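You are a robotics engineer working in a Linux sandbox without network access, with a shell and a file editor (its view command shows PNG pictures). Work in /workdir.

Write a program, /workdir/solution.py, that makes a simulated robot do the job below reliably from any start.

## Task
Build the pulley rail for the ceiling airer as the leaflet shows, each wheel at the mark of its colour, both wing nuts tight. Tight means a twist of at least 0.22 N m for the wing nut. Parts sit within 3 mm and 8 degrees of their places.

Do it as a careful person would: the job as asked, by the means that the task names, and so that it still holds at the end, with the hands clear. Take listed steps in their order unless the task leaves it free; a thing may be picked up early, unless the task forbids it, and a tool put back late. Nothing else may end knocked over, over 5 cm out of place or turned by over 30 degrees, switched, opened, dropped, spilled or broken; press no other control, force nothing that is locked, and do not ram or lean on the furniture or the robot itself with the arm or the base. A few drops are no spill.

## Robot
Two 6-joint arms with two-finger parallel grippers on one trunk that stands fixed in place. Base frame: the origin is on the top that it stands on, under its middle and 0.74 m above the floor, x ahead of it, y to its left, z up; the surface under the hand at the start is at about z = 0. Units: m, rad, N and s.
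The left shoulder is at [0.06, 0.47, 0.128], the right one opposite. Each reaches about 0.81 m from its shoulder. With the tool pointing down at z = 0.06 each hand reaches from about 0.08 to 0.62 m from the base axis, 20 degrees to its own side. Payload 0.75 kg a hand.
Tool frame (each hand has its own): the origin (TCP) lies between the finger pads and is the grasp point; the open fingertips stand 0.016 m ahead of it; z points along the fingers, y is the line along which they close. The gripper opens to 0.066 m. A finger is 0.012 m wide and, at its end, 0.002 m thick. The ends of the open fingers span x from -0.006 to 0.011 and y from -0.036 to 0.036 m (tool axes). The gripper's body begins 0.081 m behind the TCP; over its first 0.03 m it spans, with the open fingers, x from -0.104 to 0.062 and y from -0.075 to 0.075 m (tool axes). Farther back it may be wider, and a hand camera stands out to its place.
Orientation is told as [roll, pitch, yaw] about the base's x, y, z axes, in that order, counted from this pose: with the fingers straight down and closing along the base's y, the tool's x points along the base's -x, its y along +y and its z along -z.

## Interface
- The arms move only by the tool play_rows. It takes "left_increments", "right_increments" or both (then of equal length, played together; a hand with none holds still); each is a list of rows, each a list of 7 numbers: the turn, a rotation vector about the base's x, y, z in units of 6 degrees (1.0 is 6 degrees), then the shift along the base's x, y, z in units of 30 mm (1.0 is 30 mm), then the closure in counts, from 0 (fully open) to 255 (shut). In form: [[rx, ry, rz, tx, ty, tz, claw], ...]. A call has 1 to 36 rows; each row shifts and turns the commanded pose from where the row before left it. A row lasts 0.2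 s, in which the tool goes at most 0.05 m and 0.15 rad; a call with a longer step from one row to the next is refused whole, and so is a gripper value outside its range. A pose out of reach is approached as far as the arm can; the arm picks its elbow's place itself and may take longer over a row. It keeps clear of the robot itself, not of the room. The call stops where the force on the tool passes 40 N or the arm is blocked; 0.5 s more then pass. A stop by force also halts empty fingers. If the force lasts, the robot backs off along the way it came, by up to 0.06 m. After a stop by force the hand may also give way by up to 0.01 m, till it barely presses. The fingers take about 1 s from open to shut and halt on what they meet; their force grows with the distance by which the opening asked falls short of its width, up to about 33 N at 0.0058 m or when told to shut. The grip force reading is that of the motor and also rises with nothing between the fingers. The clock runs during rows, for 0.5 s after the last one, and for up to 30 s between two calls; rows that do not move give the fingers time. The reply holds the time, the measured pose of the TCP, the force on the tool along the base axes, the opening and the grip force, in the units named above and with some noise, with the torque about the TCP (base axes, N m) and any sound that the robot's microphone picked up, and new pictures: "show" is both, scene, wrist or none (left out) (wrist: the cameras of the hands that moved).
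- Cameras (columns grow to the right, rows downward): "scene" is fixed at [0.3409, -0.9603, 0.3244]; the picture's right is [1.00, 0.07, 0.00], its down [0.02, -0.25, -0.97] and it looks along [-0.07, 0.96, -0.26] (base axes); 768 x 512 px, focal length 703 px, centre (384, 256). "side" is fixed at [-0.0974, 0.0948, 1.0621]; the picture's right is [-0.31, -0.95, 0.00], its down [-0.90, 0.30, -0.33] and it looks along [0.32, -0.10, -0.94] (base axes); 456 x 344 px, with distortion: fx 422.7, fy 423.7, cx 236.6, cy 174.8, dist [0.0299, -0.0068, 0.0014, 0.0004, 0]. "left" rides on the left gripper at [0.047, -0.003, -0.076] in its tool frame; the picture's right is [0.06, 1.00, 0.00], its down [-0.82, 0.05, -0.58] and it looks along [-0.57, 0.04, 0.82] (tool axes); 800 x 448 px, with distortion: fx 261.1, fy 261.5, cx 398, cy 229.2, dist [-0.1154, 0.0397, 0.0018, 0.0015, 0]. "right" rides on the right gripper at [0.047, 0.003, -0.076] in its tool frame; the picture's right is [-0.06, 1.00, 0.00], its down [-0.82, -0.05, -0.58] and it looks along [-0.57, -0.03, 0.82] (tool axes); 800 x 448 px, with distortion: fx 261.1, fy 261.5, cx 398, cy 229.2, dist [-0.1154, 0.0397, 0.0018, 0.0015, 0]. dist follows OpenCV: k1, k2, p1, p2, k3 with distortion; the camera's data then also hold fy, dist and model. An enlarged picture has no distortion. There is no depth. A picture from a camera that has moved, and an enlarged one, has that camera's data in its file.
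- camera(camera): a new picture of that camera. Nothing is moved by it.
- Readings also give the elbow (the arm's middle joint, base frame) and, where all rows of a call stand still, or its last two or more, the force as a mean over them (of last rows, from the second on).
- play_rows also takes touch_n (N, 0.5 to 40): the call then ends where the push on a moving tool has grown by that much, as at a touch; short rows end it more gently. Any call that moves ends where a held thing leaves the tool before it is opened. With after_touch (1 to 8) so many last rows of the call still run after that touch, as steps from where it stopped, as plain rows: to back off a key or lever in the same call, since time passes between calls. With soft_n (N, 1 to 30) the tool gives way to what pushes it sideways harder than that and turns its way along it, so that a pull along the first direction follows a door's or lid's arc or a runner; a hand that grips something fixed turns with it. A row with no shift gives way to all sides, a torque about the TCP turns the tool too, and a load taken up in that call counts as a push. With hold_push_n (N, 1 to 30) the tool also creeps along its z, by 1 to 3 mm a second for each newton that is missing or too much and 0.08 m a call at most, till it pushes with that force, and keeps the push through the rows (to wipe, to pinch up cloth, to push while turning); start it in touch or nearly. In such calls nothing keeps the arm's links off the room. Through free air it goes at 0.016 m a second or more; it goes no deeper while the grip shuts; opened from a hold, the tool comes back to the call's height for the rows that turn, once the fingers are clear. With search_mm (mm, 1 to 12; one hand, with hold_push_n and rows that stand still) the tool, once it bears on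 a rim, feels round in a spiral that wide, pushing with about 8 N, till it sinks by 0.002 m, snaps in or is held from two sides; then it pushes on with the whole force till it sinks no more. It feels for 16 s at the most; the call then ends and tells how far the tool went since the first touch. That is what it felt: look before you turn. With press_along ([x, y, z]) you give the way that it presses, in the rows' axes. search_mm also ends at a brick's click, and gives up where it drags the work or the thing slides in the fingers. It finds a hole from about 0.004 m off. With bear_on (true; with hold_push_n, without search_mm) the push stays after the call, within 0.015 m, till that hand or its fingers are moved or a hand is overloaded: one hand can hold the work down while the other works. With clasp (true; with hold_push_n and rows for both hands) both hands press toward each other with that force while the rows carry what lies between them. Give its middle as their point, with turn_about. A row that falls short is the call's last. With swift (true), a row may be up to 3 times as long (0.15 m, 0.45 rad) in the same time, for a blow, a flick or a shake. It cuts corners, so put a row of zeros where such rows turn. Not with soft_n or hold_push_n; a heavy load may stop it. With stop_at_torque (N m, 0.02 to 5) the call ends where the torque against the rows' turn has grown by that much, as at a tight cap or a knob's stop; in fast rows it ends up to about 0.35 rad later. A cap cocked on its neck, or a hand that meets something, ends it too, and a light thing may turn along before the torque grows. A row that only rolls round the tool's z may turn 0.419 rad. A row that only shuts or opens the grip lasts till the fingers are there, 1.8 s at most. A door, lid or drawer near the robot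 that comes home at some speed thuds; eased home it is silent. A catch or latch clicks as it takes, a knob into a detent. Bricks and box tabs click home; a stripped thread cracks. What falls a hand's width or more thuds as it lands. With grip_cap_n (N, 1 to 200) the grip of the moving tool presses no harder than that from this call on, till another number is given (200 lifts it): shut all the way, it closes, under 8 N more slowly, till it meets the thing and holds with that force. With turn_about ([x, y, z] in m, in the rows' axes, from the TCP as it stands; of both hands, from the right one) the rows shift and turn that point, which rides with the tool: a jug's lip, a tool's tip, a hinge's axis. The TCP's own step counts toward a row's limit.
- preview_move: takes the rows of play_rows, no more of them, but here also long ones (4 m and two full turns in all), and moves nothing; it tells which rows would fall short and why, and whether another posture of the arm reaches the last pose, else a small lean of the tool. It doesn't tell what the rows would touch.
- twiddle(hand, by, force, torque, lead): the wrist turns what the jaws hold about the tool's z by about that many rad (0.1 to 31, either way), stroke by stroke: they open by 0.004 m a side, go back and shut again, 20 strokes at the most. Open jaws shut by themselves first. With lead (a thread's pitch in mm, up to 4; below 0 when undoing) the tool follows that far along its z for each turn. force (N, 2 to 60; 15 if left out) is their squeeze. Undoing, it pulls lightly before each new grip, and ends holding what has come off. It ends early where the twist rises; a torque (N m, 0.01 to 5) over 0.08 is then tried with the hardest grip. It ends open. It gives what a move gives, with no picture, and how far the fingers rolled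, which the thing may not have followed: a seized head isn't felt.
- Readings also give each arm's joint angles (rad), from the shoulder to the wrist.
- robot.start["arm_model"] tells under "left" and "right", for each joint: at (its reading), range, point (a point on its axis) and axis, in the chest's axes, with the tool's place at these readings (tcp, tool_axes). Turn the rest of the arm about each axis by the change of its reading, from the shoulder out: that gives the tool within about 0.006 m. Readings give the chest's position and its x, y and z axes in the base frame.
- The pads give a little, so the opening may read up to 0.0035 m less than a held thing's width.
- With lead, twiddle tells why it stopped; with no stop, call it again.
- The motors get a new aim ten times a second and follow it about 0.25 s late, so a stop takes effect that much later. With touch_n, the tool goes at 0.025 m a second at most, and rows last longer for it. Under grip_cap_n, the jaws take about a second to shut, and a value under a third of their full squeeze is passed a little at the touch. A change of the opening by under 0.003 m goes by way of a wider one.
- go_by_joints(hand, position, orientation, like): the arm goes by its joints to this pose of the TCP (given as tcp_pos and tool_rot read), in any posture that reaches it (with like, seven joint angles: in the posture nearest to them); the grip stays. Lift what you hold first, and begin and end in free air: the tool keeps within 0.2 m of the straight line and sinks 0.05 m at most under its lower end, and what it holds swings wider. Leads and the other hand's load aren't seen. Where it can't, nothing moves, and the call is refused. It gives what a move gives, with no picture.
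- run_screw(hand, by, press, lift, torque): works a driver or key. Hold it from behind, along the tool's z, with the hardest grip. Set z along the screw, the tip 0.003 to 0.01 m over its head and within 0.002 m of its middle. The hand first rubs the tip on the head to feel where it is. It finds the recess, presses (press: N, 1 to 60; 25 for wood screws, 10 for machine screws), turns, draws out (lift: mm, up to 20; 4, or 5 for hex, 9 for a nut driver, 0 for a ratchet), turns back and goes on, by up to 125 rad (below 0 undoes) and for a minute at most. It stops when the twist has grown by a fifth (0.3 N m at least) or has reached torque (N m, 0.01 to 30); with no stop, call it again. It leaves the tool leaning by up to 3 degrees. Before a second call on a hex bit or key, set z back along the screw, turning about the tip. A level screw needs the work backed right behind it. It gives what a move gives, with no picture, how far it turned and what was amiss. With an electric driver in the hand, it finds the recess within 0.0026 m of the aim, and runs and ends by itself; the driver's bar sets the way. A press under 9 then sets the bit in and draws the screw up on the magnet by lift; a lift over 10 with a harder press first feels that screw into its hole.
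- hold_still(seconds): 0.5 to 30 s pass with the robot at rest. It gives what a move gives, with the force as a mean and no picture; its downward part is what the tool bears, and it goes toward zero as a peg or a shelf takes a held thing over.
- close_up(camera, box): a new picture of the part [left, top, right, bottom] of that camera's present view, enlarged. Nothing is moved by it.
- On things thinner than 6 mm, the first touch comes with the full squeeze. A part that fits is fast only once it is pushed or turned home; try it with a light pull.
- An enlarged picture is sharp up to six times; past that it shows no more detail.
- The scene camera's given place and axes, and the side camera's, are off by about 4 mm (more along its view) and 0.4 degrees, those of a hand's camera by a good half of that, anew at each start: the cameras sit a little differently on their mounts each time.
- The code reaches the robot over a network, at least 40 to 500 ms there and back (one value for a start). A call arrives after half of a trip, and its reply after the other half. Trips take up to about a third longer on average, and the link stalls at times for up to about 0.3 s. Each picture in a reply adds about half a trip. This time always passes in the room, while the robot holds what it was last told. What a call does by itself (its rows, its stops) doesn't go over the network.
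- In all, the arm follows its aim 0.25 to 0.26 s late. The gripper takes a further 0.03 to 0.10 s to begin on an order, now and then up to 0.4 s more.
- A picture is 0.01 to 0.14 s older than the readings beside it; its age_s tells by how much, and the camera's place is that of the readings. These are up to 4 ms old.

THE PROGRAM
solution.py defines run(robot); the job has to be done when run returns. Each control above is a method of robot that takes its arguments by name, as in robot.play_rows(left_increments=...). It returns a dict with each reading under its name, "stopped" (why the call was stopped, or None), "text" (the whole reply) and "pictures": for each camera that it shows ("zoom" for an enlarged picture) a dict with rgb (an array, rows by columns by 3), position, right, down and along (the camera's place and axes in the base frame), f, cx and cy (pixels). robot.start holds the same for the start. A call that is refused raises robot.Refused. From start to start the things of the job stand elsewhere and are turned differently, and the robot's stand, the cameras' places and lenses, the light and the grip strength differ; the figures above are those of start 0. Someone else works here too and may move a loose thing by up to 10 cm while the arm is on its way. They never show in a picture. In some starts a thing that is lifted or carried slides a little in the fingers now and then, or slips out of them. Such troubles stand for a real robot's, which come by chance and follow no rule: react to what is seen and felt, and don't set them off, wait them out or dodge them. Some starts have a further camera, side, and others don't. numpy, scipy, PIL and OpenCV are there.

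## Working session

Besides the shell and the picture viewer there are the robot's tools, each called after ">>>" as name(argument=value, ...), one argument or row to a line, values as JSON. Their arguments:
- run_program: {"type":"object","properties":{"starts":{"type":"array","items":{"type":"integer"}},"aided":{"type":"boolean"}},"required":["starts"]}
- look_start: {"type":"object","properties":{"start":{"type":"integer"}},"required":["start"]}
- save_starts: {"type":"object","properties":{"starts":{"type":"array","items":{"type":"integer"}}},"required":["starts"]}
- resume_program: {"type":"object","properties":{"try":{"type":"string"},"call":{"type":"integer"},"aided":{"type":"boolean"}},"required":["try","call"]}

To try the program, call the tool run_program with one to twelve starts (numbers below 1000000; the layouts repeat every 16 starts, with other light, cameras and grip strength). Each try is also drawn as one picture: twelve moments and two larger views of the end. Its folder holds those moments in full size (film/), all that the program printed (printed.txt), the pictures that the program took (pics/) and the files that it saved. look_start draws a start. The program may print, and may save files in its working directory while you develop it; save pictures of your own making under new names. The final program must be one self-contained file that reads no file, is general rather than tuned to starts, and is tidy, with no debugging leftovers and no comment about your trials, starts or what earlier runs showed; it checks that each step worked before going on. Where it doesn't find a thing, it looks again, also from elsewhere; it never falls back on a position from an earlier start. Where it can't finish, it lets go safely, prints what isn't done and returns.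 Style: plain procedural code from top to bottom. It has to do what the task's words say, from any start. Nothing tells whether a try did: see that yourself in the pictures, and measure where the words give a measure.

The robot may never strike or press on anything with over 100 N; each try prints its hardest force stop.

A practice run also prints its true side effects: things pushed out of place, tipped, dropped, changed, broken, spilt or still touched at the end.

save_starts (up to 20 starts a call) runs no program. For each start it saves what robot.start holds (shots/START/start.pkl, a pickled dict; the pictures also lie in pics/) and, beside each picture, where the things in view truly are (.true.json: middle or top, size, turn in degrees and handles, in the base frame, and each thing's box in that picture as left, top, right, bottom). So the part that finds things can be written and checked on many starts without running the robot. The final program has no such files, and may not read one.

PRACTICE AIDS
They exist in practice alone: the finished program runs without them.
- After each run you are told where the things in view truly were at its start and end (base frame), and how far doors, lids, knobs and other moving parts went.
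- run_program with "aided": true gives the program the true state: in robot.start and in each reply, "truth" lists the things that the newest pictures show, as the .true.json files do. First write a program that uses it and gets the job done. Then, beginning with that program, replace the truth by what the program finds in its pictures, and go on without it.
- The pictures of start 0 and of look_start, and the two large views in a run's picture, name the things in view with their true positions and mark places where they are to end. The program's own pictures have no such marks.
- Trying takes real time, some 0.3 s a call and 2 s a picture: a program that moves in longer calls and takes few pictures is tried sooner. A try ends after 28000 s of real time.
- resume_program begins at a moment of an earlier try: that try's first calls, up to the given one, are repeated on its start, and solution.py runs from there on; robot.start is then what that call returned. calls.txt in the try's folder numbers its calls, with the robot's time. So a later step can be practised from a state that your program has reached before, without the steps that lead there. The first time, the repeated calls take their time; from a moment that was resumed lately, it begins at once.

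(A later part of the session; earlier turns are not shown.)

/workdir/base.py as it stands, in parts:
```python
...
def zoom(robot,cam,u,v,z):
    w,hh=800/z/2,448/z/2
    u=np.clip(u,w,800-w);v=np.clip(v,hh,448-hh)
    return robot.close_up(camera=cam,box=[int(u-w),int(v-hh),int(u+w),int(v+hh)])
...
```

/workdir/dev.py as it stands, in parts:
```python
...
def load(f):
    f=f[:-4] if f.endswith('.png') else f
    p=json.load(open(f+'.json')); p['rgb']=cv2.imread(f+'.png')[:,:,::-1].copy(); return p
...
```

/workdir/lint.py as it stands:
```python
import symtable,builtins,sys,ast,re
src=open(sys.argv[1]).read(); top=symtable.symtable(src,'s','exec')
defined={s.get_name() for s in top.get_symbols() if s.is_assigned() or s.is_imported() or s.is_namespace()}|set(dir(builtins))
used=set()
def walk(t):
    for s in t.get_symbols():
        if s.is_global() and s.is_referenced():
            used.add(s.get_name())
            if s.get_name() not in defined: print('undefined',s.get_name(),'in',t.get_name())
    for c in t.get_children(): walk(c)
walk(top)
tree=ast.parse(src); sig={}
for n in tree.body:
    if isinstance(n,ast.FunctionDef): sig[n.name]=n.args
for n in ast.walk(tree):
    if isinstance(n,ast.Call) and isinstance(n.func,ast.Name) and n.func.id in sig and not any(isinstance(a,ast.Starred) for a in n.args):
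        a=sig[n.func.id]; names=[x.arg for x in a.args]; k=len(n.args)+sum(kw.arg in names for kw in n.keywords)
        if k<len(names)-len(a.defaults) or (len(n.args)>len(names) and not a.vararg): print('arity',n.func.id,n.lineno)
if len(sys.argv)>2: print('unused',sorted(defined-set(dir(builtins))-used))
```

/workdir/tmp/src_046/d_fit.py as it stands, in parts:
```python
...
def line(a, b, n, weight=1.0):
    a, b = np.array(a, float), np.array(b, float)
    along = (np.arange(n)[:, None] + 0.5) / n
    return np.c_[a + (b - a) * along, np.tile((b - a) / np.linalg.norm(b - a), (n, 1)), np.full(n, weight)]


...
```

View /workdir/runs/046_start71/film.png

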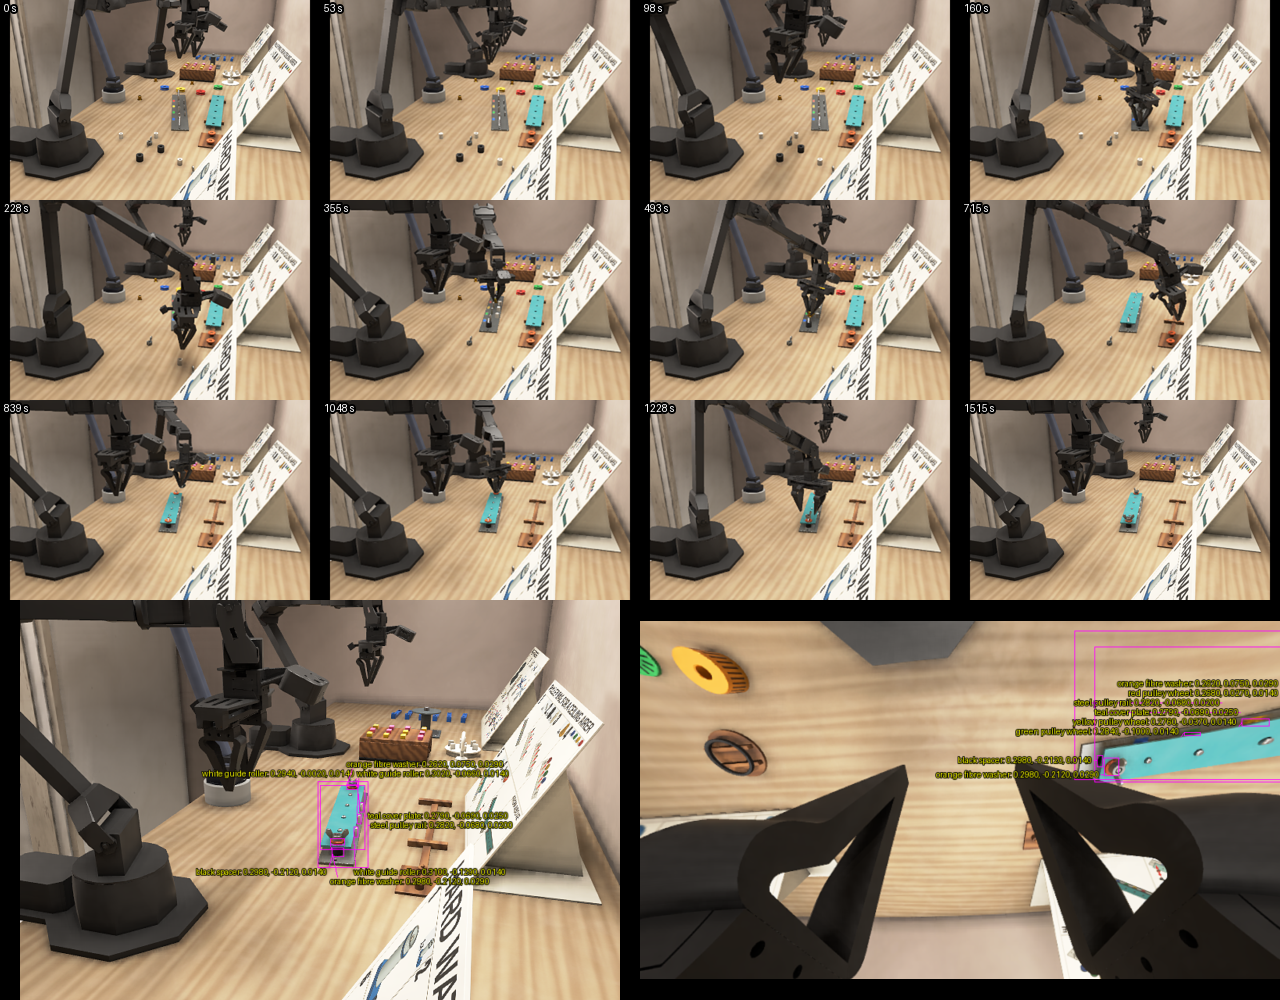

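```bash
cd /workdir && cat > ver2.py <<'E'
import cv2,glob,os,sys,numpy as np,json
def num(f): return int(os.path.basename(f).split('_')[0])
rows=[]
for s in sys.argv[2:]:
    d='runs/%s_start%s'%(sys.argv[1],s)
    fs=sorted(glob.glob(d+'/pics/*zoom.png'),key=num)
    L=[]
    for f in fs:
        im=cv2.imread(f); h=cv2.cvtColor(cv2.resize(im,(200,112)),cv2.COLOR_BGR2HSV).astype(int); s_=(h[...,1]>130)&(h[...,2]>70); H=h[...,0]
        c=[(s_&((H<5)|(H>172))).sum(),(s_&(H>21)&(H<35)).sum(),(s_&(H>50)&(H<80)).sum(),(s_&(H>102)&(H<125)).sum()]
        L.append((f,c))
    # last picture in which each wheel colour is large
    out=[]
    for k in range(4):
        big=[f for f,c in L if c[k]>500]
        f=big[-1]; im=cv2.resize(cv2.imread(f),(480,269),interpolation=cv2.INTER_AREA); cv2.putText(im,'%s %d'%(s,num(f)),(4,18),0,0.6,(0,255,255),2); out.append(im)
    rows.append(np.hstack(out))
cv2.imwrite('tmp/v.png',np.vstack(rows))
E
python3 ver2.py 046 62 65 71 73; grep -n "not gripped" -B32 solution.py | sed -n 1,70p
```

```text
1598-        before = thing_pose(thing, yaw)
1599-        over = raised(before @ inv(hold), 0.05)
1600-        arrive(job, arm, way_to(job, arm, over) if span > 0.01 else [over])
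1601-        if not update_thing(job, arm, thing, span):
1602-            job['things'] = [other for other in job['things'] if other is not thing]
1603-            raise Setback('the %s is not where it was' % kind)
1604-        turn = wrap(thing['yaw'] - yaw, np.pi) * (grip_yaws(arm, kind, yaw) is not None)
1605-        if abs(turn) > 0.3 or thing['kind'] != kind:
1606-            return False
1607-        yaw += turn
1608-        change = step_between(before, thing_pose(thing, yaw))
1609-        if np.linalg.norm(change[3:5]) < 0.004 and abs(turn) < 0.02 and np.linalg.norm(change[:2]) < 0.06:
1610-            break
1611-    goal, lever = thing_pose(thing, yaw), min(lever_of(kind), 0.04)
1612-    arm['claw'] = 255 * (1 - open_gap(kind) / FULL_GAP)
1613-    settle(job, arm, hold, raised(goal, shape_of(kind)['height'] + 0.007 - GRIP_HEIGHT[family(kind)]), 0.001, lever)
1614-    on_peg = kind == 'washer' and thing['z'] > PEG_HEIGHT / 2
1615-    hold, leeway = hold @ pose(shift=(0, 0, 0.003 * on_peg)), 0.0012 if kind in ('washer', 'plate') else 0.0022
1616-    for short in (0, leeway / 2, leeway / 2):
1617-        touched = lower(job, arm, hold, raised(goal, short), lever, touch_n=7)
1618-        above = (where(arm) @ hold - goal)[2, 3]
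1619-        if touched or above < leeway:
1620-            break
1621-    lowest = apply(where(arm), gripper_points(arm['gap']))[:, 2].min()
1622-    if above > leeway + 0.001 + 0.003 * (kind in FALLEN) and lowest > 0.002:
1623-        raise Setback('something is in the way of the fingers at the %s' % kind)
1624-    set_gap(job, arm, 0)
1625-    arm['holds'] = dict(kind=kind, pose=inv(where(arm)) @ goal, sag=arm['sag'])
1626-    arm['holds']['pose'][1, 3] = 0
1627-    job['things'] = [other for other in job['things'] if other is not thing]
1628-    if not grips(arm, kind):
1629-        let_go(job, arm)
1630:        raise Setback('the %s was not gripped' % kind)
```

View /workdir/tmp/v.png

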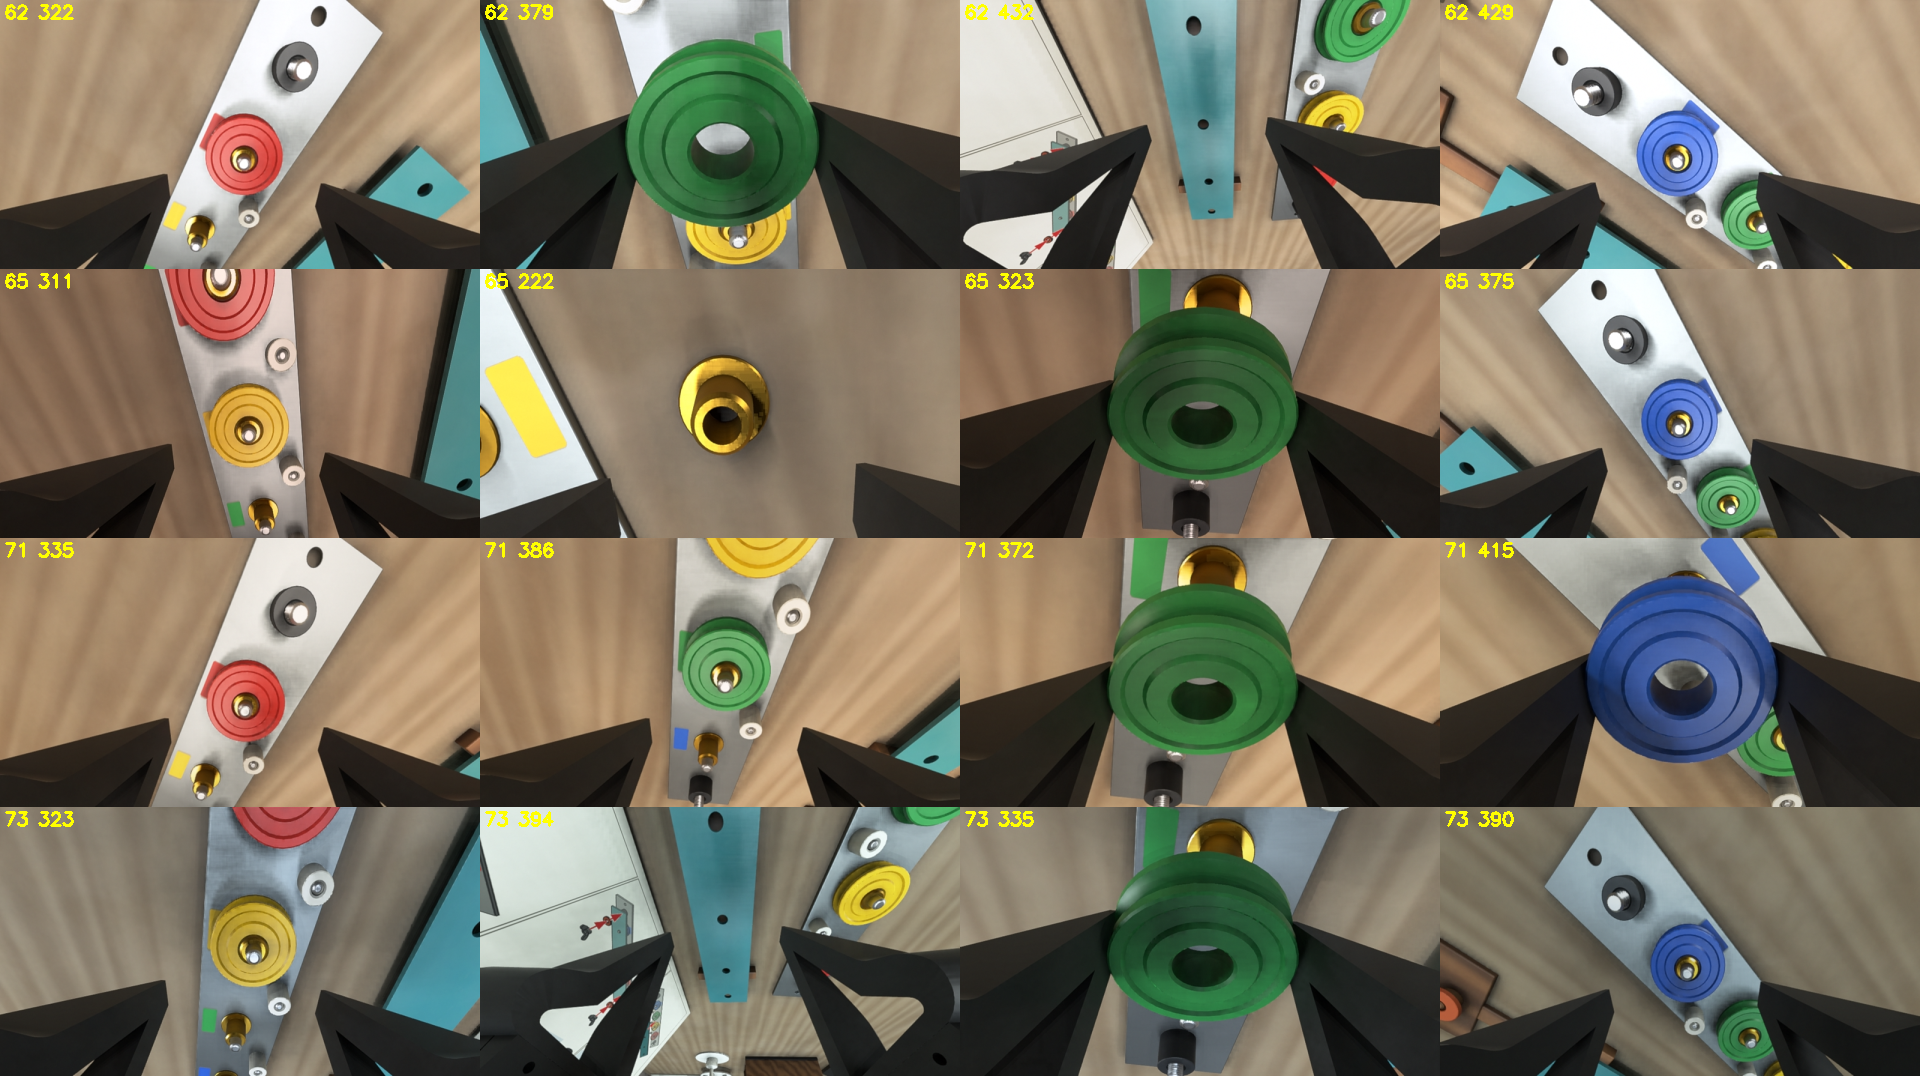

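```bash
cd /workdir && cat > sheet.py <<'E'
import cv2,glob,os,sys,numpy as np,json
def num(f): return int(os.path.basename(f).split('_')[0])
d,a,b=sys.argv[1],int(sys.argv[2]),int(sys.argv[3])
fs=[f for f in sorted(glob.glob(d+'/pics/*.png'),key=num) if a<=num(f)<=b]
L=[]
for f in fs:
    im=cv2.resize(cv2.imread(f),(240,135),interpolation=cv2.INTER_AREA); cv2.putText(im,os.path.basename(f)[:-4],(4,14),0,0.45,(0,255,255),1); L.append(im)
n=8; L=L+[L[0]*0]*(-len(L)%n)
cv2.imwrite('tmp/s.png',np.vstack([np.hstack(L[i:i+n]) for i in range(0,len(L),n)]))
E
python3 sheet.py runs/046_start67 165 310; ls runs/046_start71/pics | head -20; python3 -c "
import json,glob
f=sorted(glob.glob('runs/046_start71/pics/*.json'))[10]; print(f, open(f).read()[:600])"
```

```text
000_left.json
000_left.png
000_right.json
000_right.png
000_scene.json
000_scene.png
000_side.json
000_side.png
006_zoom.json
006_zoom.png
008_left.json
008_left.png
010_left.json
010_left.png
012_left.json
012_left.png
013_left.json
013_left.png
015_left.json
015_left.png
runs/046_start71/pics/016_left.json {"position": [0.3262, 0.1115, 0.2986], "right": [-0.0144, 0.9999, 0.0086], "down": [0.7932, 0.0062, 0.6089], "along": [0.6088, 0.0156, -0.7931], "f": 261.1, "cx": 398.0, "cy": 229.2, "fy": 261.5, "dist": [-0.1154, 0.0397, 0.0018, 0.0015, 0], "model": "radial", "age_s": 0.027}
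```

View /workdir/tmp/s.png

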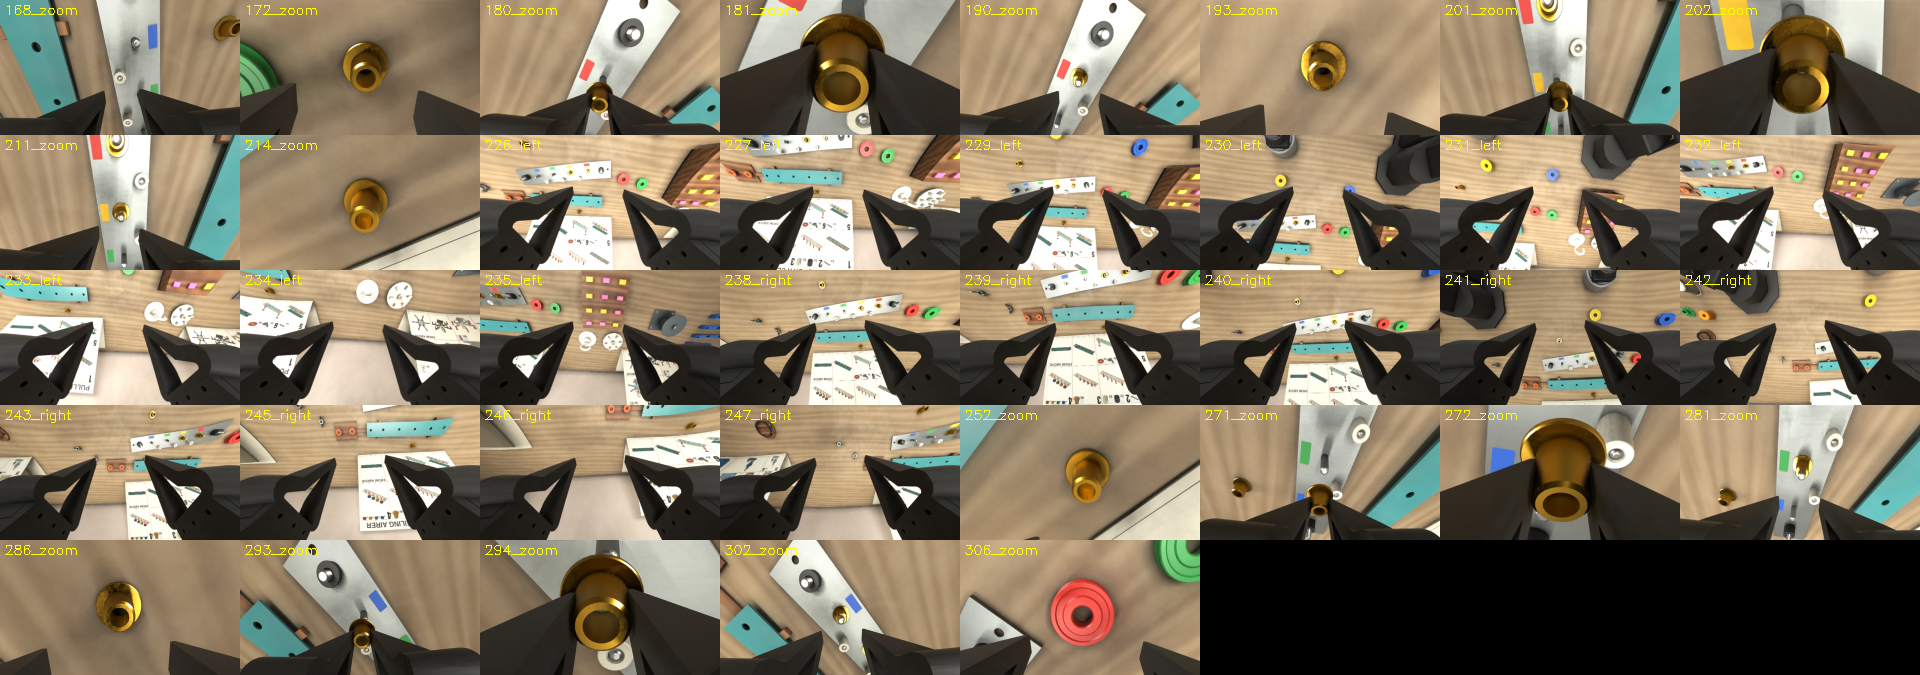

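```bash
cd /workdir && sed -n '212,226p;250,272p' runs/046_start67/calls.txt | tr '\n' ';'; echo; python3 - <<'E'
import json,cv2,numpy as np
def ray(f,uv,z):
    j=json.load(open(f)); d=np.array(j['along'])+np.array(j['right'])*(uv[0]-j['cx'])/j['f']+np.array(j['down'])*(uv[1]-j['cy'])/j['f']
    p=np.array(j['position']); return p+d*(z-p[2])/d[2], p, j['along']
for n in (214,252):
    f='runs/046_start67/pics/%d_zoom'%n; im=cv2.imread(f+'.png'); h=cv2.cvtColor(im,cv2.COLOR_BGR2HSV); m=(h[...,1]>190)&(h[...,0]<30)&(h[...,0]>10)
    ys,xs=np.nonzero(m); print(n,[np.round(x,3) for x in ray(f+'.json',(np.median(xs),np.median(ys)),0.009)])
E
python3 - <<'E'
import cv2,glob,numpy as np
fs=sorted(glob.glob('/workdir/runs/046_start71/film/*.png'))
L=[]
for f in fs:
    im=cv2.imread(f); c=im[200:400,320:560]; c=cv2.resize(c,(320,267)); 
    for x in range(0,320,40): cv2.line(c,(x,255),(x,267),(0,0,255),1)
    cv2.putText(c,f.split('/')[-1][:-4],(4,14),0,0.5,(0,255,255),1); L.append(c)
cv2.imwrite('/workdir/tmp/s.png',np.vstack([np.hstack(L[i:i+6]) for i in (0,6)]))
E
```

```text
212 406.0 s play_rows;213 406.1 s close_up;214 408.7 s play_rows;215 410.1 s play_rows;216 411.4 s play_rows;217 412.8 s play_rows;218 413.7 s go_by_joints;219 416.1 s play_rows;220 417.5 s play_rows;221 419.0 s play_rows;222 420.5 s play_rows;223 421.3 s go_by_joints;224 423.8 s play_rows;225 425.2 s play_rows;226 426.6 s play_rows;250 465.5 s play_rows;251 468.8 s play_rows;252 468.9 s close_up;253 469.2 s close_up;254 471.0 s play_rows;255 472.4 s play_rows;256 474.6 s play_rows;257 477.1 s play_rows;258 478.1 s play_rows;259 479.3 s play_rows;260 479.4 s close_up;261 482.8 s play_rows;262 482.9 s preview_move;263 487.1 s play_rows;264 487.2 s close_up;265 489.9 s play_rows;266 491.4 s play_rows;267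 493.2 s play_rows;268 494.9 s play_rows;269 496.8 s play_rows;270 500.2 s play_rows;271 500.3 s close_up;272 500.7 s close_up;
214 [array([0.499, 0.002, 0.009]), array([0.438, 0.04 , 0.133]), array([ 0.736, -0.358, -0.575])]
252 [array([ 0.498, -0.002,  0.009]), array([0.447, 0.05 , 0.132]), array([ 0.626, -0.528, -0.574])]
```

View /workdir/tmp/s.png

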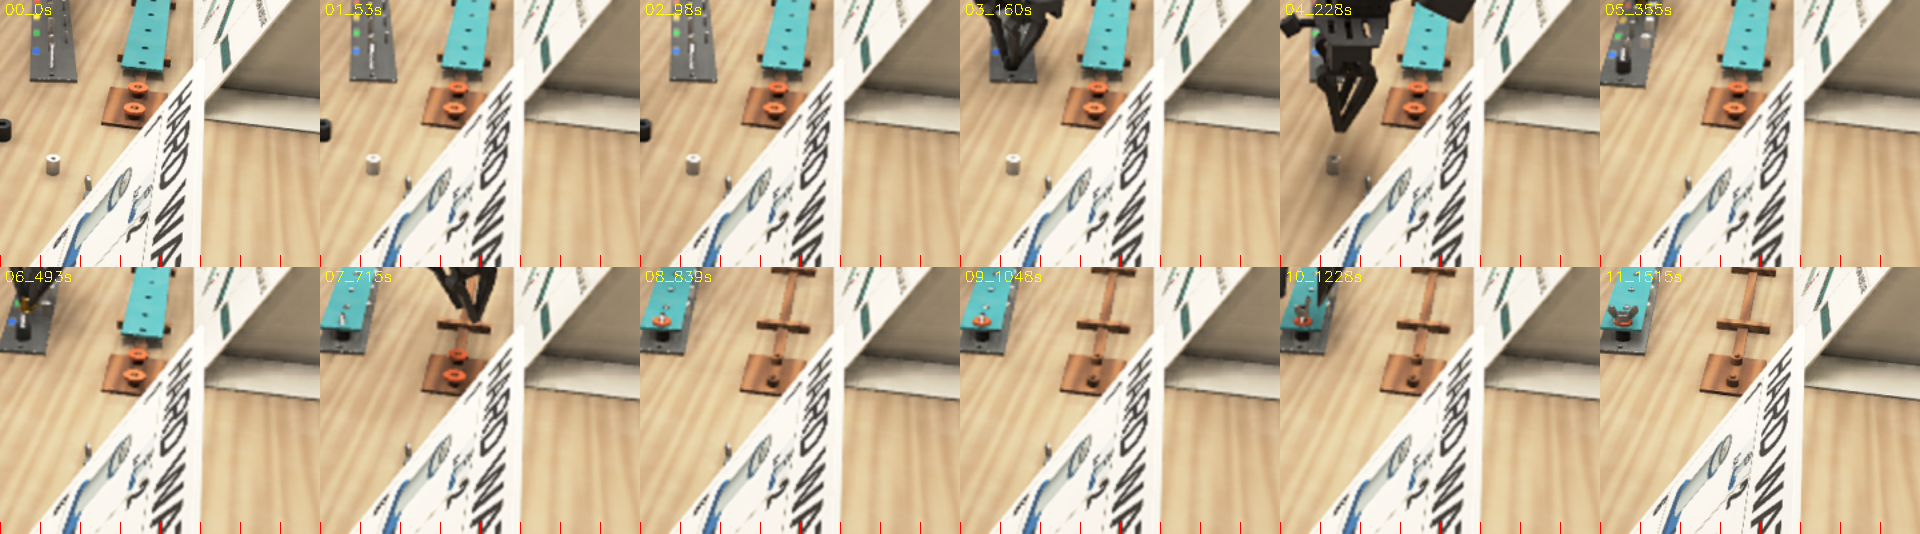

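```bash
cd /workdir && awk '$2>215 && $2<360' runs/046_start71/calls.txt | awk '{printf "%s %s %s; ",$1,$2,substr($4,1,5)}'; echo; python3 sheet.py runs/046_start71 108 200; grep -n "^def " solution.py | awk -F'[ (]' '{printf "%s ", $2}'
```

```text
110 216.3 play_; 111 218.6 play_; 112 220.5 play_; 113 221.6 play_; 114 222.8 play_; 115 223.0 close; 116 223.7 previ; 117 228.3 play_; 118 228.5 close; 119 231.3 play_; 120 232.8 play_; 121 234.6 play_; 122 235.7 play_; 123 237.6 play_; 124 241.8 play_; 125 242.0 close; 126 242.4 close; 127 244.2 play_; 128 245.7 play_; 129 247.2 play_; 130 249.1 play_; 131 250.3 play_; 132 255.6 play_; 133 257.1 play_; 134 258.9 play_; 135 261.4 play_; 136 261.6 close; 137 262.0 close; 138 264.2 play_; 139 265.7 play_; 140 267.2 play_; 141 268.6 play_; 142 270.3 play_; 143 271.6 play_; 144 276.8 play_; 145 278.3 play_; 146 280.2 play_; 147 282.6 play_; 148 282.8 close; 149 283.2 close; 150 285.3 play_; 151 286.7 play_; 152 288.2 play_; 153 289.7 play_; 154 291.6 play_; 155 292.8 play_; 156 298.1 play_; 157 299.5 play_; 158 301.4 play_; 159 303.9 play_; 160 304.0 close; 161 304.4 close; 162 306.4 play_; 163 307.9 play_; 164 309.4 play_; 165 310.8 play_; 166 312.5 play_; 167 313.8 play_; 168 319.0 play_; 169 320.5 play_; 170 321.6 play_; 171 322.8 play_; 172 323.0 close; 173 326.4 play_; 174 326.6 previ; 175 330.4 play_; 176 330.6 close; 177 333.0 play_; 178 334.4 play_; 179 336.1 play_; 180 337.4 play_; 181 339.2 play_; 182 343.5 play_; 183 343.7 close; 184 344.1 close; 185 345.9 play_; 186 347.4 play_; 187 348.8 play_; 188 350.3 play_; 189 351.9 play_; 190 353.2 play_; 191 355.5 play_; 192 356.6 play_; 193 357.8 play_; 194 358.0 close; 195 358.7 previ; 
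pose inv apply rotvec step_between stepped wrap yaw_of camera_pose distort project rays tool_pose about hand_pose forward joints true_tool as_read true_mount true_camera where make_arm line arc flanks unhidden softened in_picture nearest_edges refine edge_maps best_shifts locate round_outline flattened wing_rims wing_edges nut_outline drums_of all_edges leaning fallen_outline slab_outline rail_outline stud_outline plate_outline finger_outline behind_fingers take_readings aim_after_stop rows_of play grips release between aim_for route move raised arrive off_goal lower settle poised rise rock set_gap rebase start_filter plate_is_on bar_level bar_pose loosen tie with_slack learn in_camera expected learn_from learn_fingers from_above log_colours tones rough_bar bar_outline turn_grid find_bar follow_bar wood blobs loose_plate lean_of thing_at thing_pose things_in stands_of likeliest map_places table_maps apart with_former new_patches chart upright shape_of family hold_of tool_at open_gap gripper_points obstacles clearance crowding strain grip_yaws at_travel_height ranked_yaws way_to placed can_go nearest_arm tilt_cost seat_yaws plan_pick plan_transfer lean_left feasible_plan seat_pose handover_spot noted hull_of enlarged picture_of view_from park take_turn see_bars seek_rail calibrate survey read_marks outline_of part_picture match_part see_part update_thing see_held see_rail see_stud part_pose carry let_go lever_of pick put_down set_out amid_others search sure_ones neighbour_in_way fetch pin_top line_up rock_down push_on seat_turn is_seated has_landed insert roll stroke start_thread draw_up across_hub look_at_nut tighten make_job prepare free_hands look_again seats_of fit_part persist withdraw build run 
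```

View /workdir/tmp/s.png

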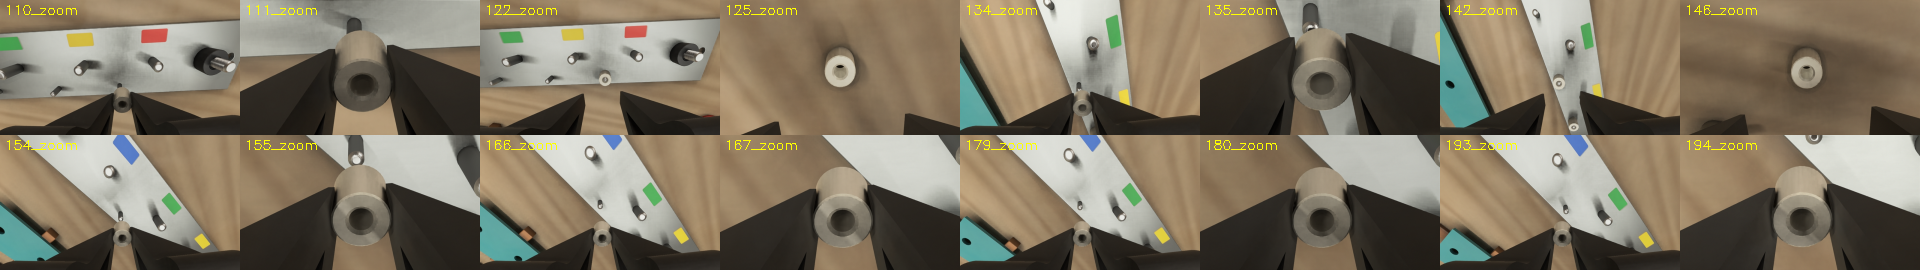

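```bash
cd /workdir && python3 - <<'E'
import cv2,numpy as np,json
L=[]
for n in (154,166,179,193,155,167,180,194):
    f='runs/046_start71/pics/%d_zoom'%n
    im=cv2.resize(cv2.imread(f+'.png'),(480,269),interpolation=cv2.INTER_AREA); cv2.putText(im,str(n),(4,18),0,0.6,(0,255,255),2); L.append(im)
    j=json.load(open(f+'.json')); print(n,j['position'],j['along'],j['right'])
cv2.imwrite('tmp/s.png',np.vstack([np.hstack(L[:4]),np.hstack(L[4:])]))
E
sed -n '/^def pin_top(/,/^def roll(/p' solution.py; sed -n '/^def see_held(/,/^def let_go(/p' solution.py
```

```text
154 [0.3138, -0.1409, 0.1425] [0.3219, 0.4487, -0.8337] [-0.8604, 0.5061, -0.0598]
166 [0.3116, -0.1384, 0.1457] [0.3155, 0.4465, -0.8373] [-0.8642, 0.4998, -0.0591]
179 [0.3039, -0.1443, 0.1466] [0.3368, 0.4232, -0.8411] [-0.8411, 0.5366, -0.0668]
193 [0.3011, -0.1545, 0.1444] [0.3396, 0.4156, -0.8438] [-0.836, 0.5444, -0.0683]
155 [0.3138, -0.141, 0.1424] [0.3218, 0.4485, -0.8338] [-0.8604, 0.5061, -0.0597]
167 [0.3116, -0.1384, 0.1456] [0.3154, 0.4463, -0.8375] [-0.8641, 0.4998, -0.059]
180 [0.3039, -0.1443, 0.1465] [0.3367, 0.4229, -0.8413] [-0.8411, 0.5367, -0.0668]
194 [0.301, -0.1545, 0.1443] [0.3395, 0.4154, -0.8439] [-0.836, 0.5443, -0.0683]
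def pin_top(seat):
    return PIN_TOP if seat[1:3] in PINS else AXLE_TOP if seat[1:3] in AXLES else STUD_TOP


def line_up(job, arm, seat, turn, far):
    """Brings the held part just over its pin, by what the hand's camera shows of both.

    A part that would hide its pin is first held beside it. Tells whether it worked; None if the rail is not there."""
    over = partial(seat_pose, job, seat, turn, pin_top(seat) + 0.001)
    aside = {'plate': (0, 0.066 * np.sign(over()[0, 1]), 0), 'washer': (0.02, 0, 0), 'nut': (0.03, 0, 0)}.get(seat[0])
    carry(job, arm, raised(over(), 0.023) @ pose(shift=aside or (0, 0, 0)), far)
    if see_rail(job, arm) is None:
        return None
    if not see_held(job, arm):
        return False
    if seat[0] in ('washer', 'nut'):
        see_stud(job, arm, seat)
    if aside:
        carry(job, arm, raised(over(), 0.015), far=False)
    return settle(job, arm, arm['holds']['pose'], over(), 0.0008, lever_of(seat[0]))


def rock_down(job, arm, level):
    """Eases a part that has stuck on down, till it is below a level; tells whether it got there."""
    for force, sway in ((4, 0), (5, 0.012), (7, 0.022)):
        if part_pose(arm)[2, 3] < level:
            break
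        rock(job, arm, force, sway)
    return part_pose(arm)[2, 3] < level


def push_on(job, arm, seat, turn):
    """Slides the held part down its pin; tells whether it got to its seat.

    A wheel has to find its bush. A washer is let go early, as the fingertips stand out below it."""
    over, hold, lever = partial(seat_pose, job, seat, turn), arm['holds']['pose'], lever_of(seat[0])
    rim, end = pin_top(seat), seat[3] + 0.005 * (seat[0] == 'washer')
    if seat[0] in COLOURS:
        rim = BUSH_TOP
        lower(job, arm, hold, over(rim + 0.002), step=0.002)
    lower(job, arm, hold, over(rim - 0.005), lever, step=0.0015)
    if not rock_down(job, arm, rim - 0.004):
        return False
    if part_pose(arm)[2, 3] > end:
        rise(job, arm, end - 0.002 - part_pose(arm)[2, 3], 0.003)
    return rock_down(job, arm, end + 0.003) and np.linalg.norm((part_pose(arm) - over())[:2, 3]) < 0.007


def seat_turn(job, arm, seat):
    cost, yaw = seat_yaws(job, arm, arm['holds']['pose'], seat)[0]
    if cost == np.inf:
        raise Setback('the seat of the %s is out of reach' % seat[0])
    return yaw - job['state'][SLOTS['rail']][2]


def is_seated(job, arm, seat):
    """Looks whether a part sits where it belongs, if need be from several places, and notes it as fitted if so."""
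    above = where(arm)
    job['fitted'].append((family(seat[0]),) + seat[1:])
    if seat[0] == 'plate':
        tie(job, 'plate', 'rail')
    for number, shift in enumerate(((0, 0, 0), (0.015, 0, 0), (0, 0.02, -0.01), (0, -0.02, -0.01))):
        if number:
            move(job, arm, [above @ pose(shift=shift)], rest=2)
        pic, goal = see_rail(job, arm), seat_pose(job, seat)
        if seat[0] == 'nut':
            goal = pose((0, 0, job['nut_yaw']), raised(goal, 0.008)[:3, 3])
        seen = see_part(job, arm, seat[0], goal, 0.004, None if number or seat[0] == 'nut' else pic)
        if seen is not None and (np.abs(seen - goal)[:3, 3] < (0.003, 0.003, 0.005)).all():
            return True
    job['fitted'].pop()
    return False


def has_landed(job, seat):
    """Looks whether a part that was lost from the hand or from sight is on its seat after all."""
    arm, hold = nearest_arm(job, seat_pose(job, seat)), hold_of(seat[0], 0)
    cost, yaw = seat_yaws(job, arm, hold, seat)[0]
    if cost == np.inf:
        return False
    take_turn(job, arm)
    move(job, arm, way_to(job, arm, at_travel_height(tool_at(hold, seat_pose(job, seat)[:3, 3], yaw))), rest=2)
    return is_seated(job, arm, seat)


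def insert(job, arm, seat):
    kind, turn, far = seat[0], seat_turn(job, arm, seat), True
    job['tried'] = seat
    for _ in range(6):
        lined_up = line_up(job, arm, seat, turn, far)
        if lined_up and (start_thread if kind == 'nut' else push_on)(job, arm, seat, turn):
            break
        rise(job, arm, max(pin_top(seat) - part_pose(arm)[2, 3], 0) + 0.025)
        far = lined_up is None
        if far:
            seek_rail(job, arm)
            turn = seat_turn(job, arm, seat)
    else:
        raise Setback('the %s does not go on its pin' % kind)
    job['nut_yaw'] = yaw_of(part_pose(arm))
    let_go(job, arm)
    if not is_seated(job, arm, seat):
        raise Setback('the %s is not on its seat' % kind)


# ---------------------------------------------------------------- the wing nuts
# The wrist turns a nut half a turn at a time, up to a roll of ROLL_END, and only ever forward while it grips.

def roll(job, arm, angle, step, rest, **options):
def see_held(job, arm):
    """Measures how the part lies in the fingers."""
    held, mount = arm['holds'], true_mount(arm)
    pic = dict(part_picture(job, arm, held['kind'], where(arm) @ held['pose'], 0.009), load=None)
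    turns = [(0, k * (0.025 if held['kind'] == 'plate' else 0.12), 0) for k in range(-3, 4)]
    seen, share, _ = locate(pic, outline_of(held['kind']), inv(mount) @ held['pose'], [0.03, 0.15, 0.1] + [0.005] * 3,
                            0.006, 0.005, behind_fingers(arm, pic), turns)
    if share > 0.45:
        held['pose'] = mount @ seen
    return share > 0.45


def see_rail(job, arm):
    """Brings the rail's place up to date from where the hand stands; returns the picture, or None."""
    name = 'plate' if plate_is_on(job) else 'rail'
    loosen(job, name, 0.002, 0.008)
    wide = name == 'plate' or (arm['holds'] and arm['holds']['kind'] == 'plate')
    pic = enlarged(job, arm, (398, 135), 1.15 if wide else 1.8)
    seen = follow_bar(job, arm, pic, name, 40)
    if name == 'plate':
        tie(job, 'rail', 'plate')
    return None if seen is None else pic


def see_stud(job, arm, seat):
    """Corrects the rail's place by where a stud stands in the plate's hole."""
    T = seat_pose(job, seat, z=0.0)
    pic = picture_of(job, arm, apply(T, (0, 0, 0.036)), 0.014)
    camera = true_camera(arm, pic)
    seen, share, _ = locate(pic, stud_outline, inv(camera) @ T, [1e-4] * 3 + [0.002, 0.002, 1e-4], 0.002, 0,
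                            behind_fingers(arm, pic))
    shift = (camera @ seen - T)[:2, 3]
    if share > 0.5 and np.linalg.norm(shift) < 0.002:
        job['state'][SLOTS['rail']][:2] += shift


# ---------------------------------------------------------------- picking and placing

def part_pose(arm):
    return where(arm) @ arm['holds']['pose']


def carry(job, arm, goal, far=True):
    """Brings the held part to a pose."""
    T = goal @ inv(arm['holds']['pose'])
    arrive(job, arm, way_to(job, arm, T) if far else [T])


def let_go(job, arm):
```

View /workdir/tmp/s.png

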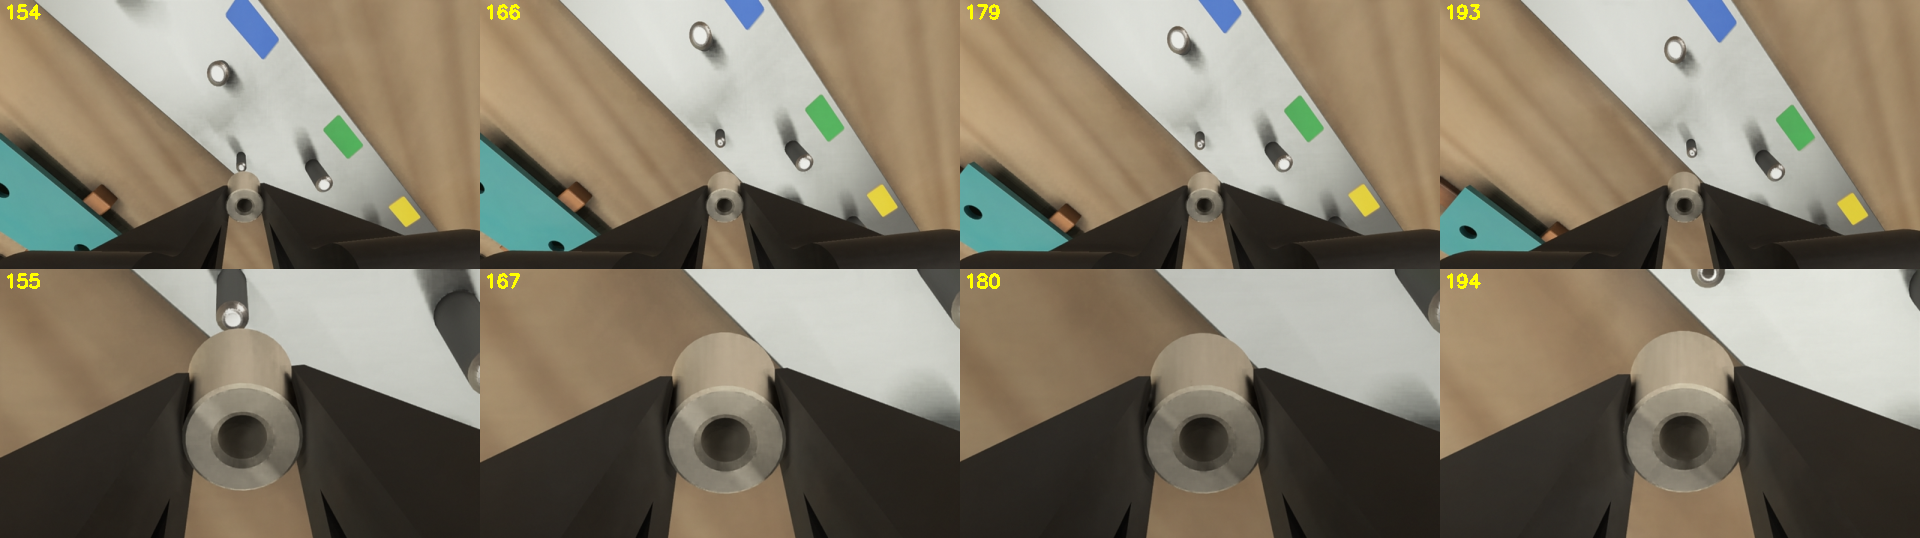

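```bash
cd /workdir; sed -n '/^def take_readings(/,/^def rebase(/p' solution.py; cat build.sh; sed -n 1,40p x11.py
```

```text
def take_readings(job, reply):
    for hand, arm in job['arms'].items():
        arm['read'], arm['gap'] = tool_pose(reply, hand), reply[hand + '_finger_gap']


def aim_after_stop(arm, before, after, why):
    if 'measured' in why:
        return arm['read']
    shift, turn = (after - before)[:3, 3], rotvec(after @ inv(before))
    aim = after.copy()
    if turn @ turn > 1e-6:
        aim[:3, :3] = (pose(turn * (turn @ rotvec(arm['read'] @ inv(after))) / (turn @ turn)) @ after)[:3, :3]
    if shift @ shift > 1e-10:
        aim[:3, 3] += shift * (shift @ (arm['read'] - after)[:3, 3]) / (shift @ shift)
    return aim


def rows_of(chain, claw):
    return [np.r_[rotvec(b @ inv(a)) / TURN_UNIT, (b - a)[:3, 3] / SHIFT_UNIT, claw].tolist()
            for a, b in zip(chain, chain[1:])]


def play(job, arm, aims, **options):
    """Commands one pose a row, and returns the last reply."""
    for first in range(0, len(aims), 36):
        chain = [arm['aim']] + aims[first:first + 36]
        rows = rows_of(chain, arm['claw'])
        reply = job['robot'].play_rows(**{arm['hand'] + '_increments': rows}, **options)
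        take_readings(job, reply)
        arm['aim'] = chain[-1]
        if reply['stopped']:
            row = re.search(r'row (\d+)', reply['stopped'])
            k = min(int(row.group(1)), len(rows)) if row else len(rows)
            arm['aim'] = aim_after_stop(arm, chain[k - 1], chain[k], reply['stopped'])
            arm['unsure'] = True
            break
    if arm['holds']:
        job['held_at'] = arm['read'][:2, 3]
        if not grips(arm, arm['holds']['kind']):
            raise Setback('the %s slipped out of the fingers' % release(arm)['kind'])
    return reply


def grips(arm, kind):
    return abs(arm['gap'] - GRIP_WIDTH[family(kind)] + 0.001) < 0.0035


def release(arm):
    """Notes that the hand is empty again, and returns what it held."""
    held, arm['holds'] = arm['holds'], None
    if held['kind'] == 'plate':
        arm['sag'] = held['sag']
    return held


def between(arm, A, B, step=0.04, least=1):
    """Poses on a straight line from A to B, turning the way that the joints allow."""
    qa, qb = joints(arm, A), joints(arm, B)
    n = max(least, int(np.ceil(np.linalg.norm((B - A)[:3, 3]) / step)))
    while True:
        poses = [forward(arm, qa + (qb - qa) * k / n) for k in range(1, n)] + [B]
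        for k, T in enumerate(poses[:-1], 1):
            T[:3, 3] = (A + (B - A) * k / n)[:3, 3]
        if all(np.linalg.norm(rotvec(b @ inv(a))) < 0.14 for a, b in zip([A] + poses, poses)):
            return poses
        n += 1 + n // 8


def aim_for(arm, T, offset=0.0):
    return forward(arm, joints(arm, as_read(arm, T)) + arm['sag'] + offset)


def route(arm, aims, step=0.04):
    return [T for a, b in zip([arm['aim']] + aims, aims) for T in between(arm, a, b, step)]


def move(job, arm, poses, rest=0, **options):
    aims = route(arm, [aim_for(arm, T) for T in poses])
    return play(job, arm, aims + aims[-1:] * rest, **options)


def raised(T, height):
    return pose(shift=(0, 0, height)) @ T


def arrive(job, arm, poses):
    """Follows poses so that at the last one every joint comes from the side that it keeps while the tool goes down."""
    sides = np.where(joints(arm, raised(poses[-1], -0.02)) > joints(arm, poses[-1]), 1, -1)
    sides[:2] = -sides[3], 1
    wound, end = (aim_for(arm, poses[-1], sides * (k * FRICTION - SHORT_OF)) for k in (-2.5, 1))
    aims = route(arm, [aim_for(arm, T) for T in poses[:-1]] + [wound])
    if play(job, arm, aims + [wound] * 2 + between(arm, wound, end, least=5) + [end])['stopped']:
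        raise Setback('the %s arm was stopped on its way' % arm['hand'])
    arm['sides'], arm['sag'] = sides, joints(arm, end) - joints(arm, arm['read']) - sides * FRICTION


def off_goal(T, goal, hold, lever):
    """How far a tool at T leaves a part from its goal; height and lean count little, yaw as at the end of a lever."""
    return np.r_[(goal - T @ hold)[:3, 3] * (1, 1, 0.2), rotvec(goal @ inv(T @ hold)) * (0.03, 0.03, lever)]


def lower(job, arm, hold, goal, lever=0.01, step=0.004, **options):
    """Brings a part's place in the tool down to a goal, no joint turning back; tells whether it met something."""
    start, change = joints(arm, arm['read']), np.zeros(6)
    for _ in range(3):
        probes = start + arm['sides'] * (change + np.vstack([np.zeros(6), np.eye(6) * 1e-5]))
        misses = np.stack([off_goal(true_tool(arm, forward(arm, q)), goal, hold, lever) for q in probes], 1)
        J = (misses[:, :1] - misses[:, 1:]) * 1e5
        change = nnls(J, misses[:, 0] + J @ change)[0]
    end = forward(arm, joints(arm, arm['aim']) + arm['sides'] * change)
    aims = between(arm, arm['aim'], end, step, 3)
    return bool(play(job, arm, aims + [end], **options)['stopped'])


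def settle(job, arm, hold, goal, tolerance, lever=0.01):
    """Comes down in short steps until a part's place in the tool is right over a goal, and near it."""
    for attempt in range(4):
        if attempt:
            arrive(job, arm, [raised(goal, 0.014) @ inv(hold)])
        for height in (0.007, 0.0035, 0.002, 0.001):
            if lower(job, arm, hold, raised(goal, height), lever, touch_n=8):
                rise(job, arm, 0.02)
                break
            miss = off_goal(where(arm), goal, hold, lever)
            size, lean = np.linalg.norm(miss[[0, 1, 5]]), np.linalg.norm(miss[3:5]) / 0.03
            if lean > 0.025 or miss[2] > 0.0002:
                break
            if height < 0.005 and size < tolerance * (1 + 0.3 * attempt):
                return True
    return False


def poised(arm, height):
    """The joints' commands at which the arm bears on nothing and is just about to move up (or down) by a height."""
    q = joints(arm, arm['read'])
    return q + arm['sag'] + FRICTION * np.tanh((joints(arm, raised(arm['read'], height)) - q) / 0.004)


def rise(job, arm, height, step=0.01):
    """Goes straight up, or down for a height below 0."""
    start = forward(arm, poised(arm, 0.02 * np.sign(height)))
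    play(job, arm, between(arm, arm['aim'], start) + between(arm, start, raised(start, height), step))
    if arm['unsure'] and height > 0:
        rebase(job, arm, arm['aim'])


def rock(job, arm, force, sway):
    """Presses straight down with a force while the wrist sways in a spiral, out to an angle and back."""
    q = joints(arm, arm['read'])
    levers = np.array([(forward(arm, q + d) - forward(arm, q))[2, 3] for d in np.eye(6) * 1e-5]) * 1e5
    pressed = q + arm['sag'] - FRICTION * np.tanh(levers / 0.1) - force * levers / STIFFNESS
    aims = [forward(arm, pressed + sway * np.sin(k * np.pi / 20) * np.array([0, 0, 0, np.cos(k), np.sin(k), 0]))
            for k in range(21 if sway else 1)]
    play(job, arm, between(arm, arm['aim'], aims[0], least=2) + aims)


def set_gap(job, arm, gap, **options):
    arm['claw'] = float(np.clip(255 * (1 - gap / FULL_GAP), 0, 255))
    return play(job, arm, [arm['aim']], **options)


def rebase(job, arm, T):
#!/bin/bash
cd /workdir
cat src/[a-y]_*.py rec.py src/z_run.py $1 > solution.py
python3 -m py_compile solution.py
python3 lint.py solution.py

def run(robot):
    job=resume(robot,CK); take_readings(job,robot.start)
    for arm in job['arms'].values():
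        arm['aim']=arm['read']; arm['holds']=None; arm['claw']=0.0; rebase(job,arm,raised(arm['read'],0.03))
    job.setdefault('bare',np.zeros(MAP_SIZE,bool))
    look_again(job,0)
    seats=seats_of(job)
    if not FULL: globals()['tighten']=lambda job,seat:None
    for number in range(FIRST,LAST+1):
        seat=seats[number]; checkpoint(job,number)
        if not persist(job,partial(fit_part,job,seat,sum(o[0]==seat[0] for o in seats[number:]))): say(job,'FAILED',seat)
    say(job,'end')
```

```bash
cd /workdir && python3 - <<'E'
import glob,re
# count approaches: two close_ups in a row followed by rows and again two close_ups with no single close_up between
for d in sorted(glob.glob('runs/039_*')+glob.glob('runs/046_*')):
    L=[l.split() for l in open(d+'/calls.txt')]
    s=''.join({'play_rows':'p','close_up':'C','preview_move':'v','go_by_joints':'j'}.get(l[3],'o') for l in L if len(l)>3)
    rep=[(L[m.start()][0],len(m.group(1))) for m in re.finditer(r'(?<!C)CC(?=(p{4,})CC(?!C))',s)]
    print(d[5:],rep)
E
```

```text
039_start50 []
039_start51 []
039_start52 [('342', 10), ('354', 11), ('367', 16)]
039_start53 []
039_start54 []
039_start55 [('120', 13)]
039_start56 []
039_start57 []
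039_start58 [('160', 8)]
039_start59 []
039_start60 []
039_start61 []
046_start62 [('393', 13)]
046_start63 []
046_start64 []
046_start65 []
046_start66 []
046_start67 []
046_start68 []
046_start69 []
046_start70 []
046_start71 [('125', 9), ('136', 10), ('148', 10)]
046_start72 []
046_start73 []
```

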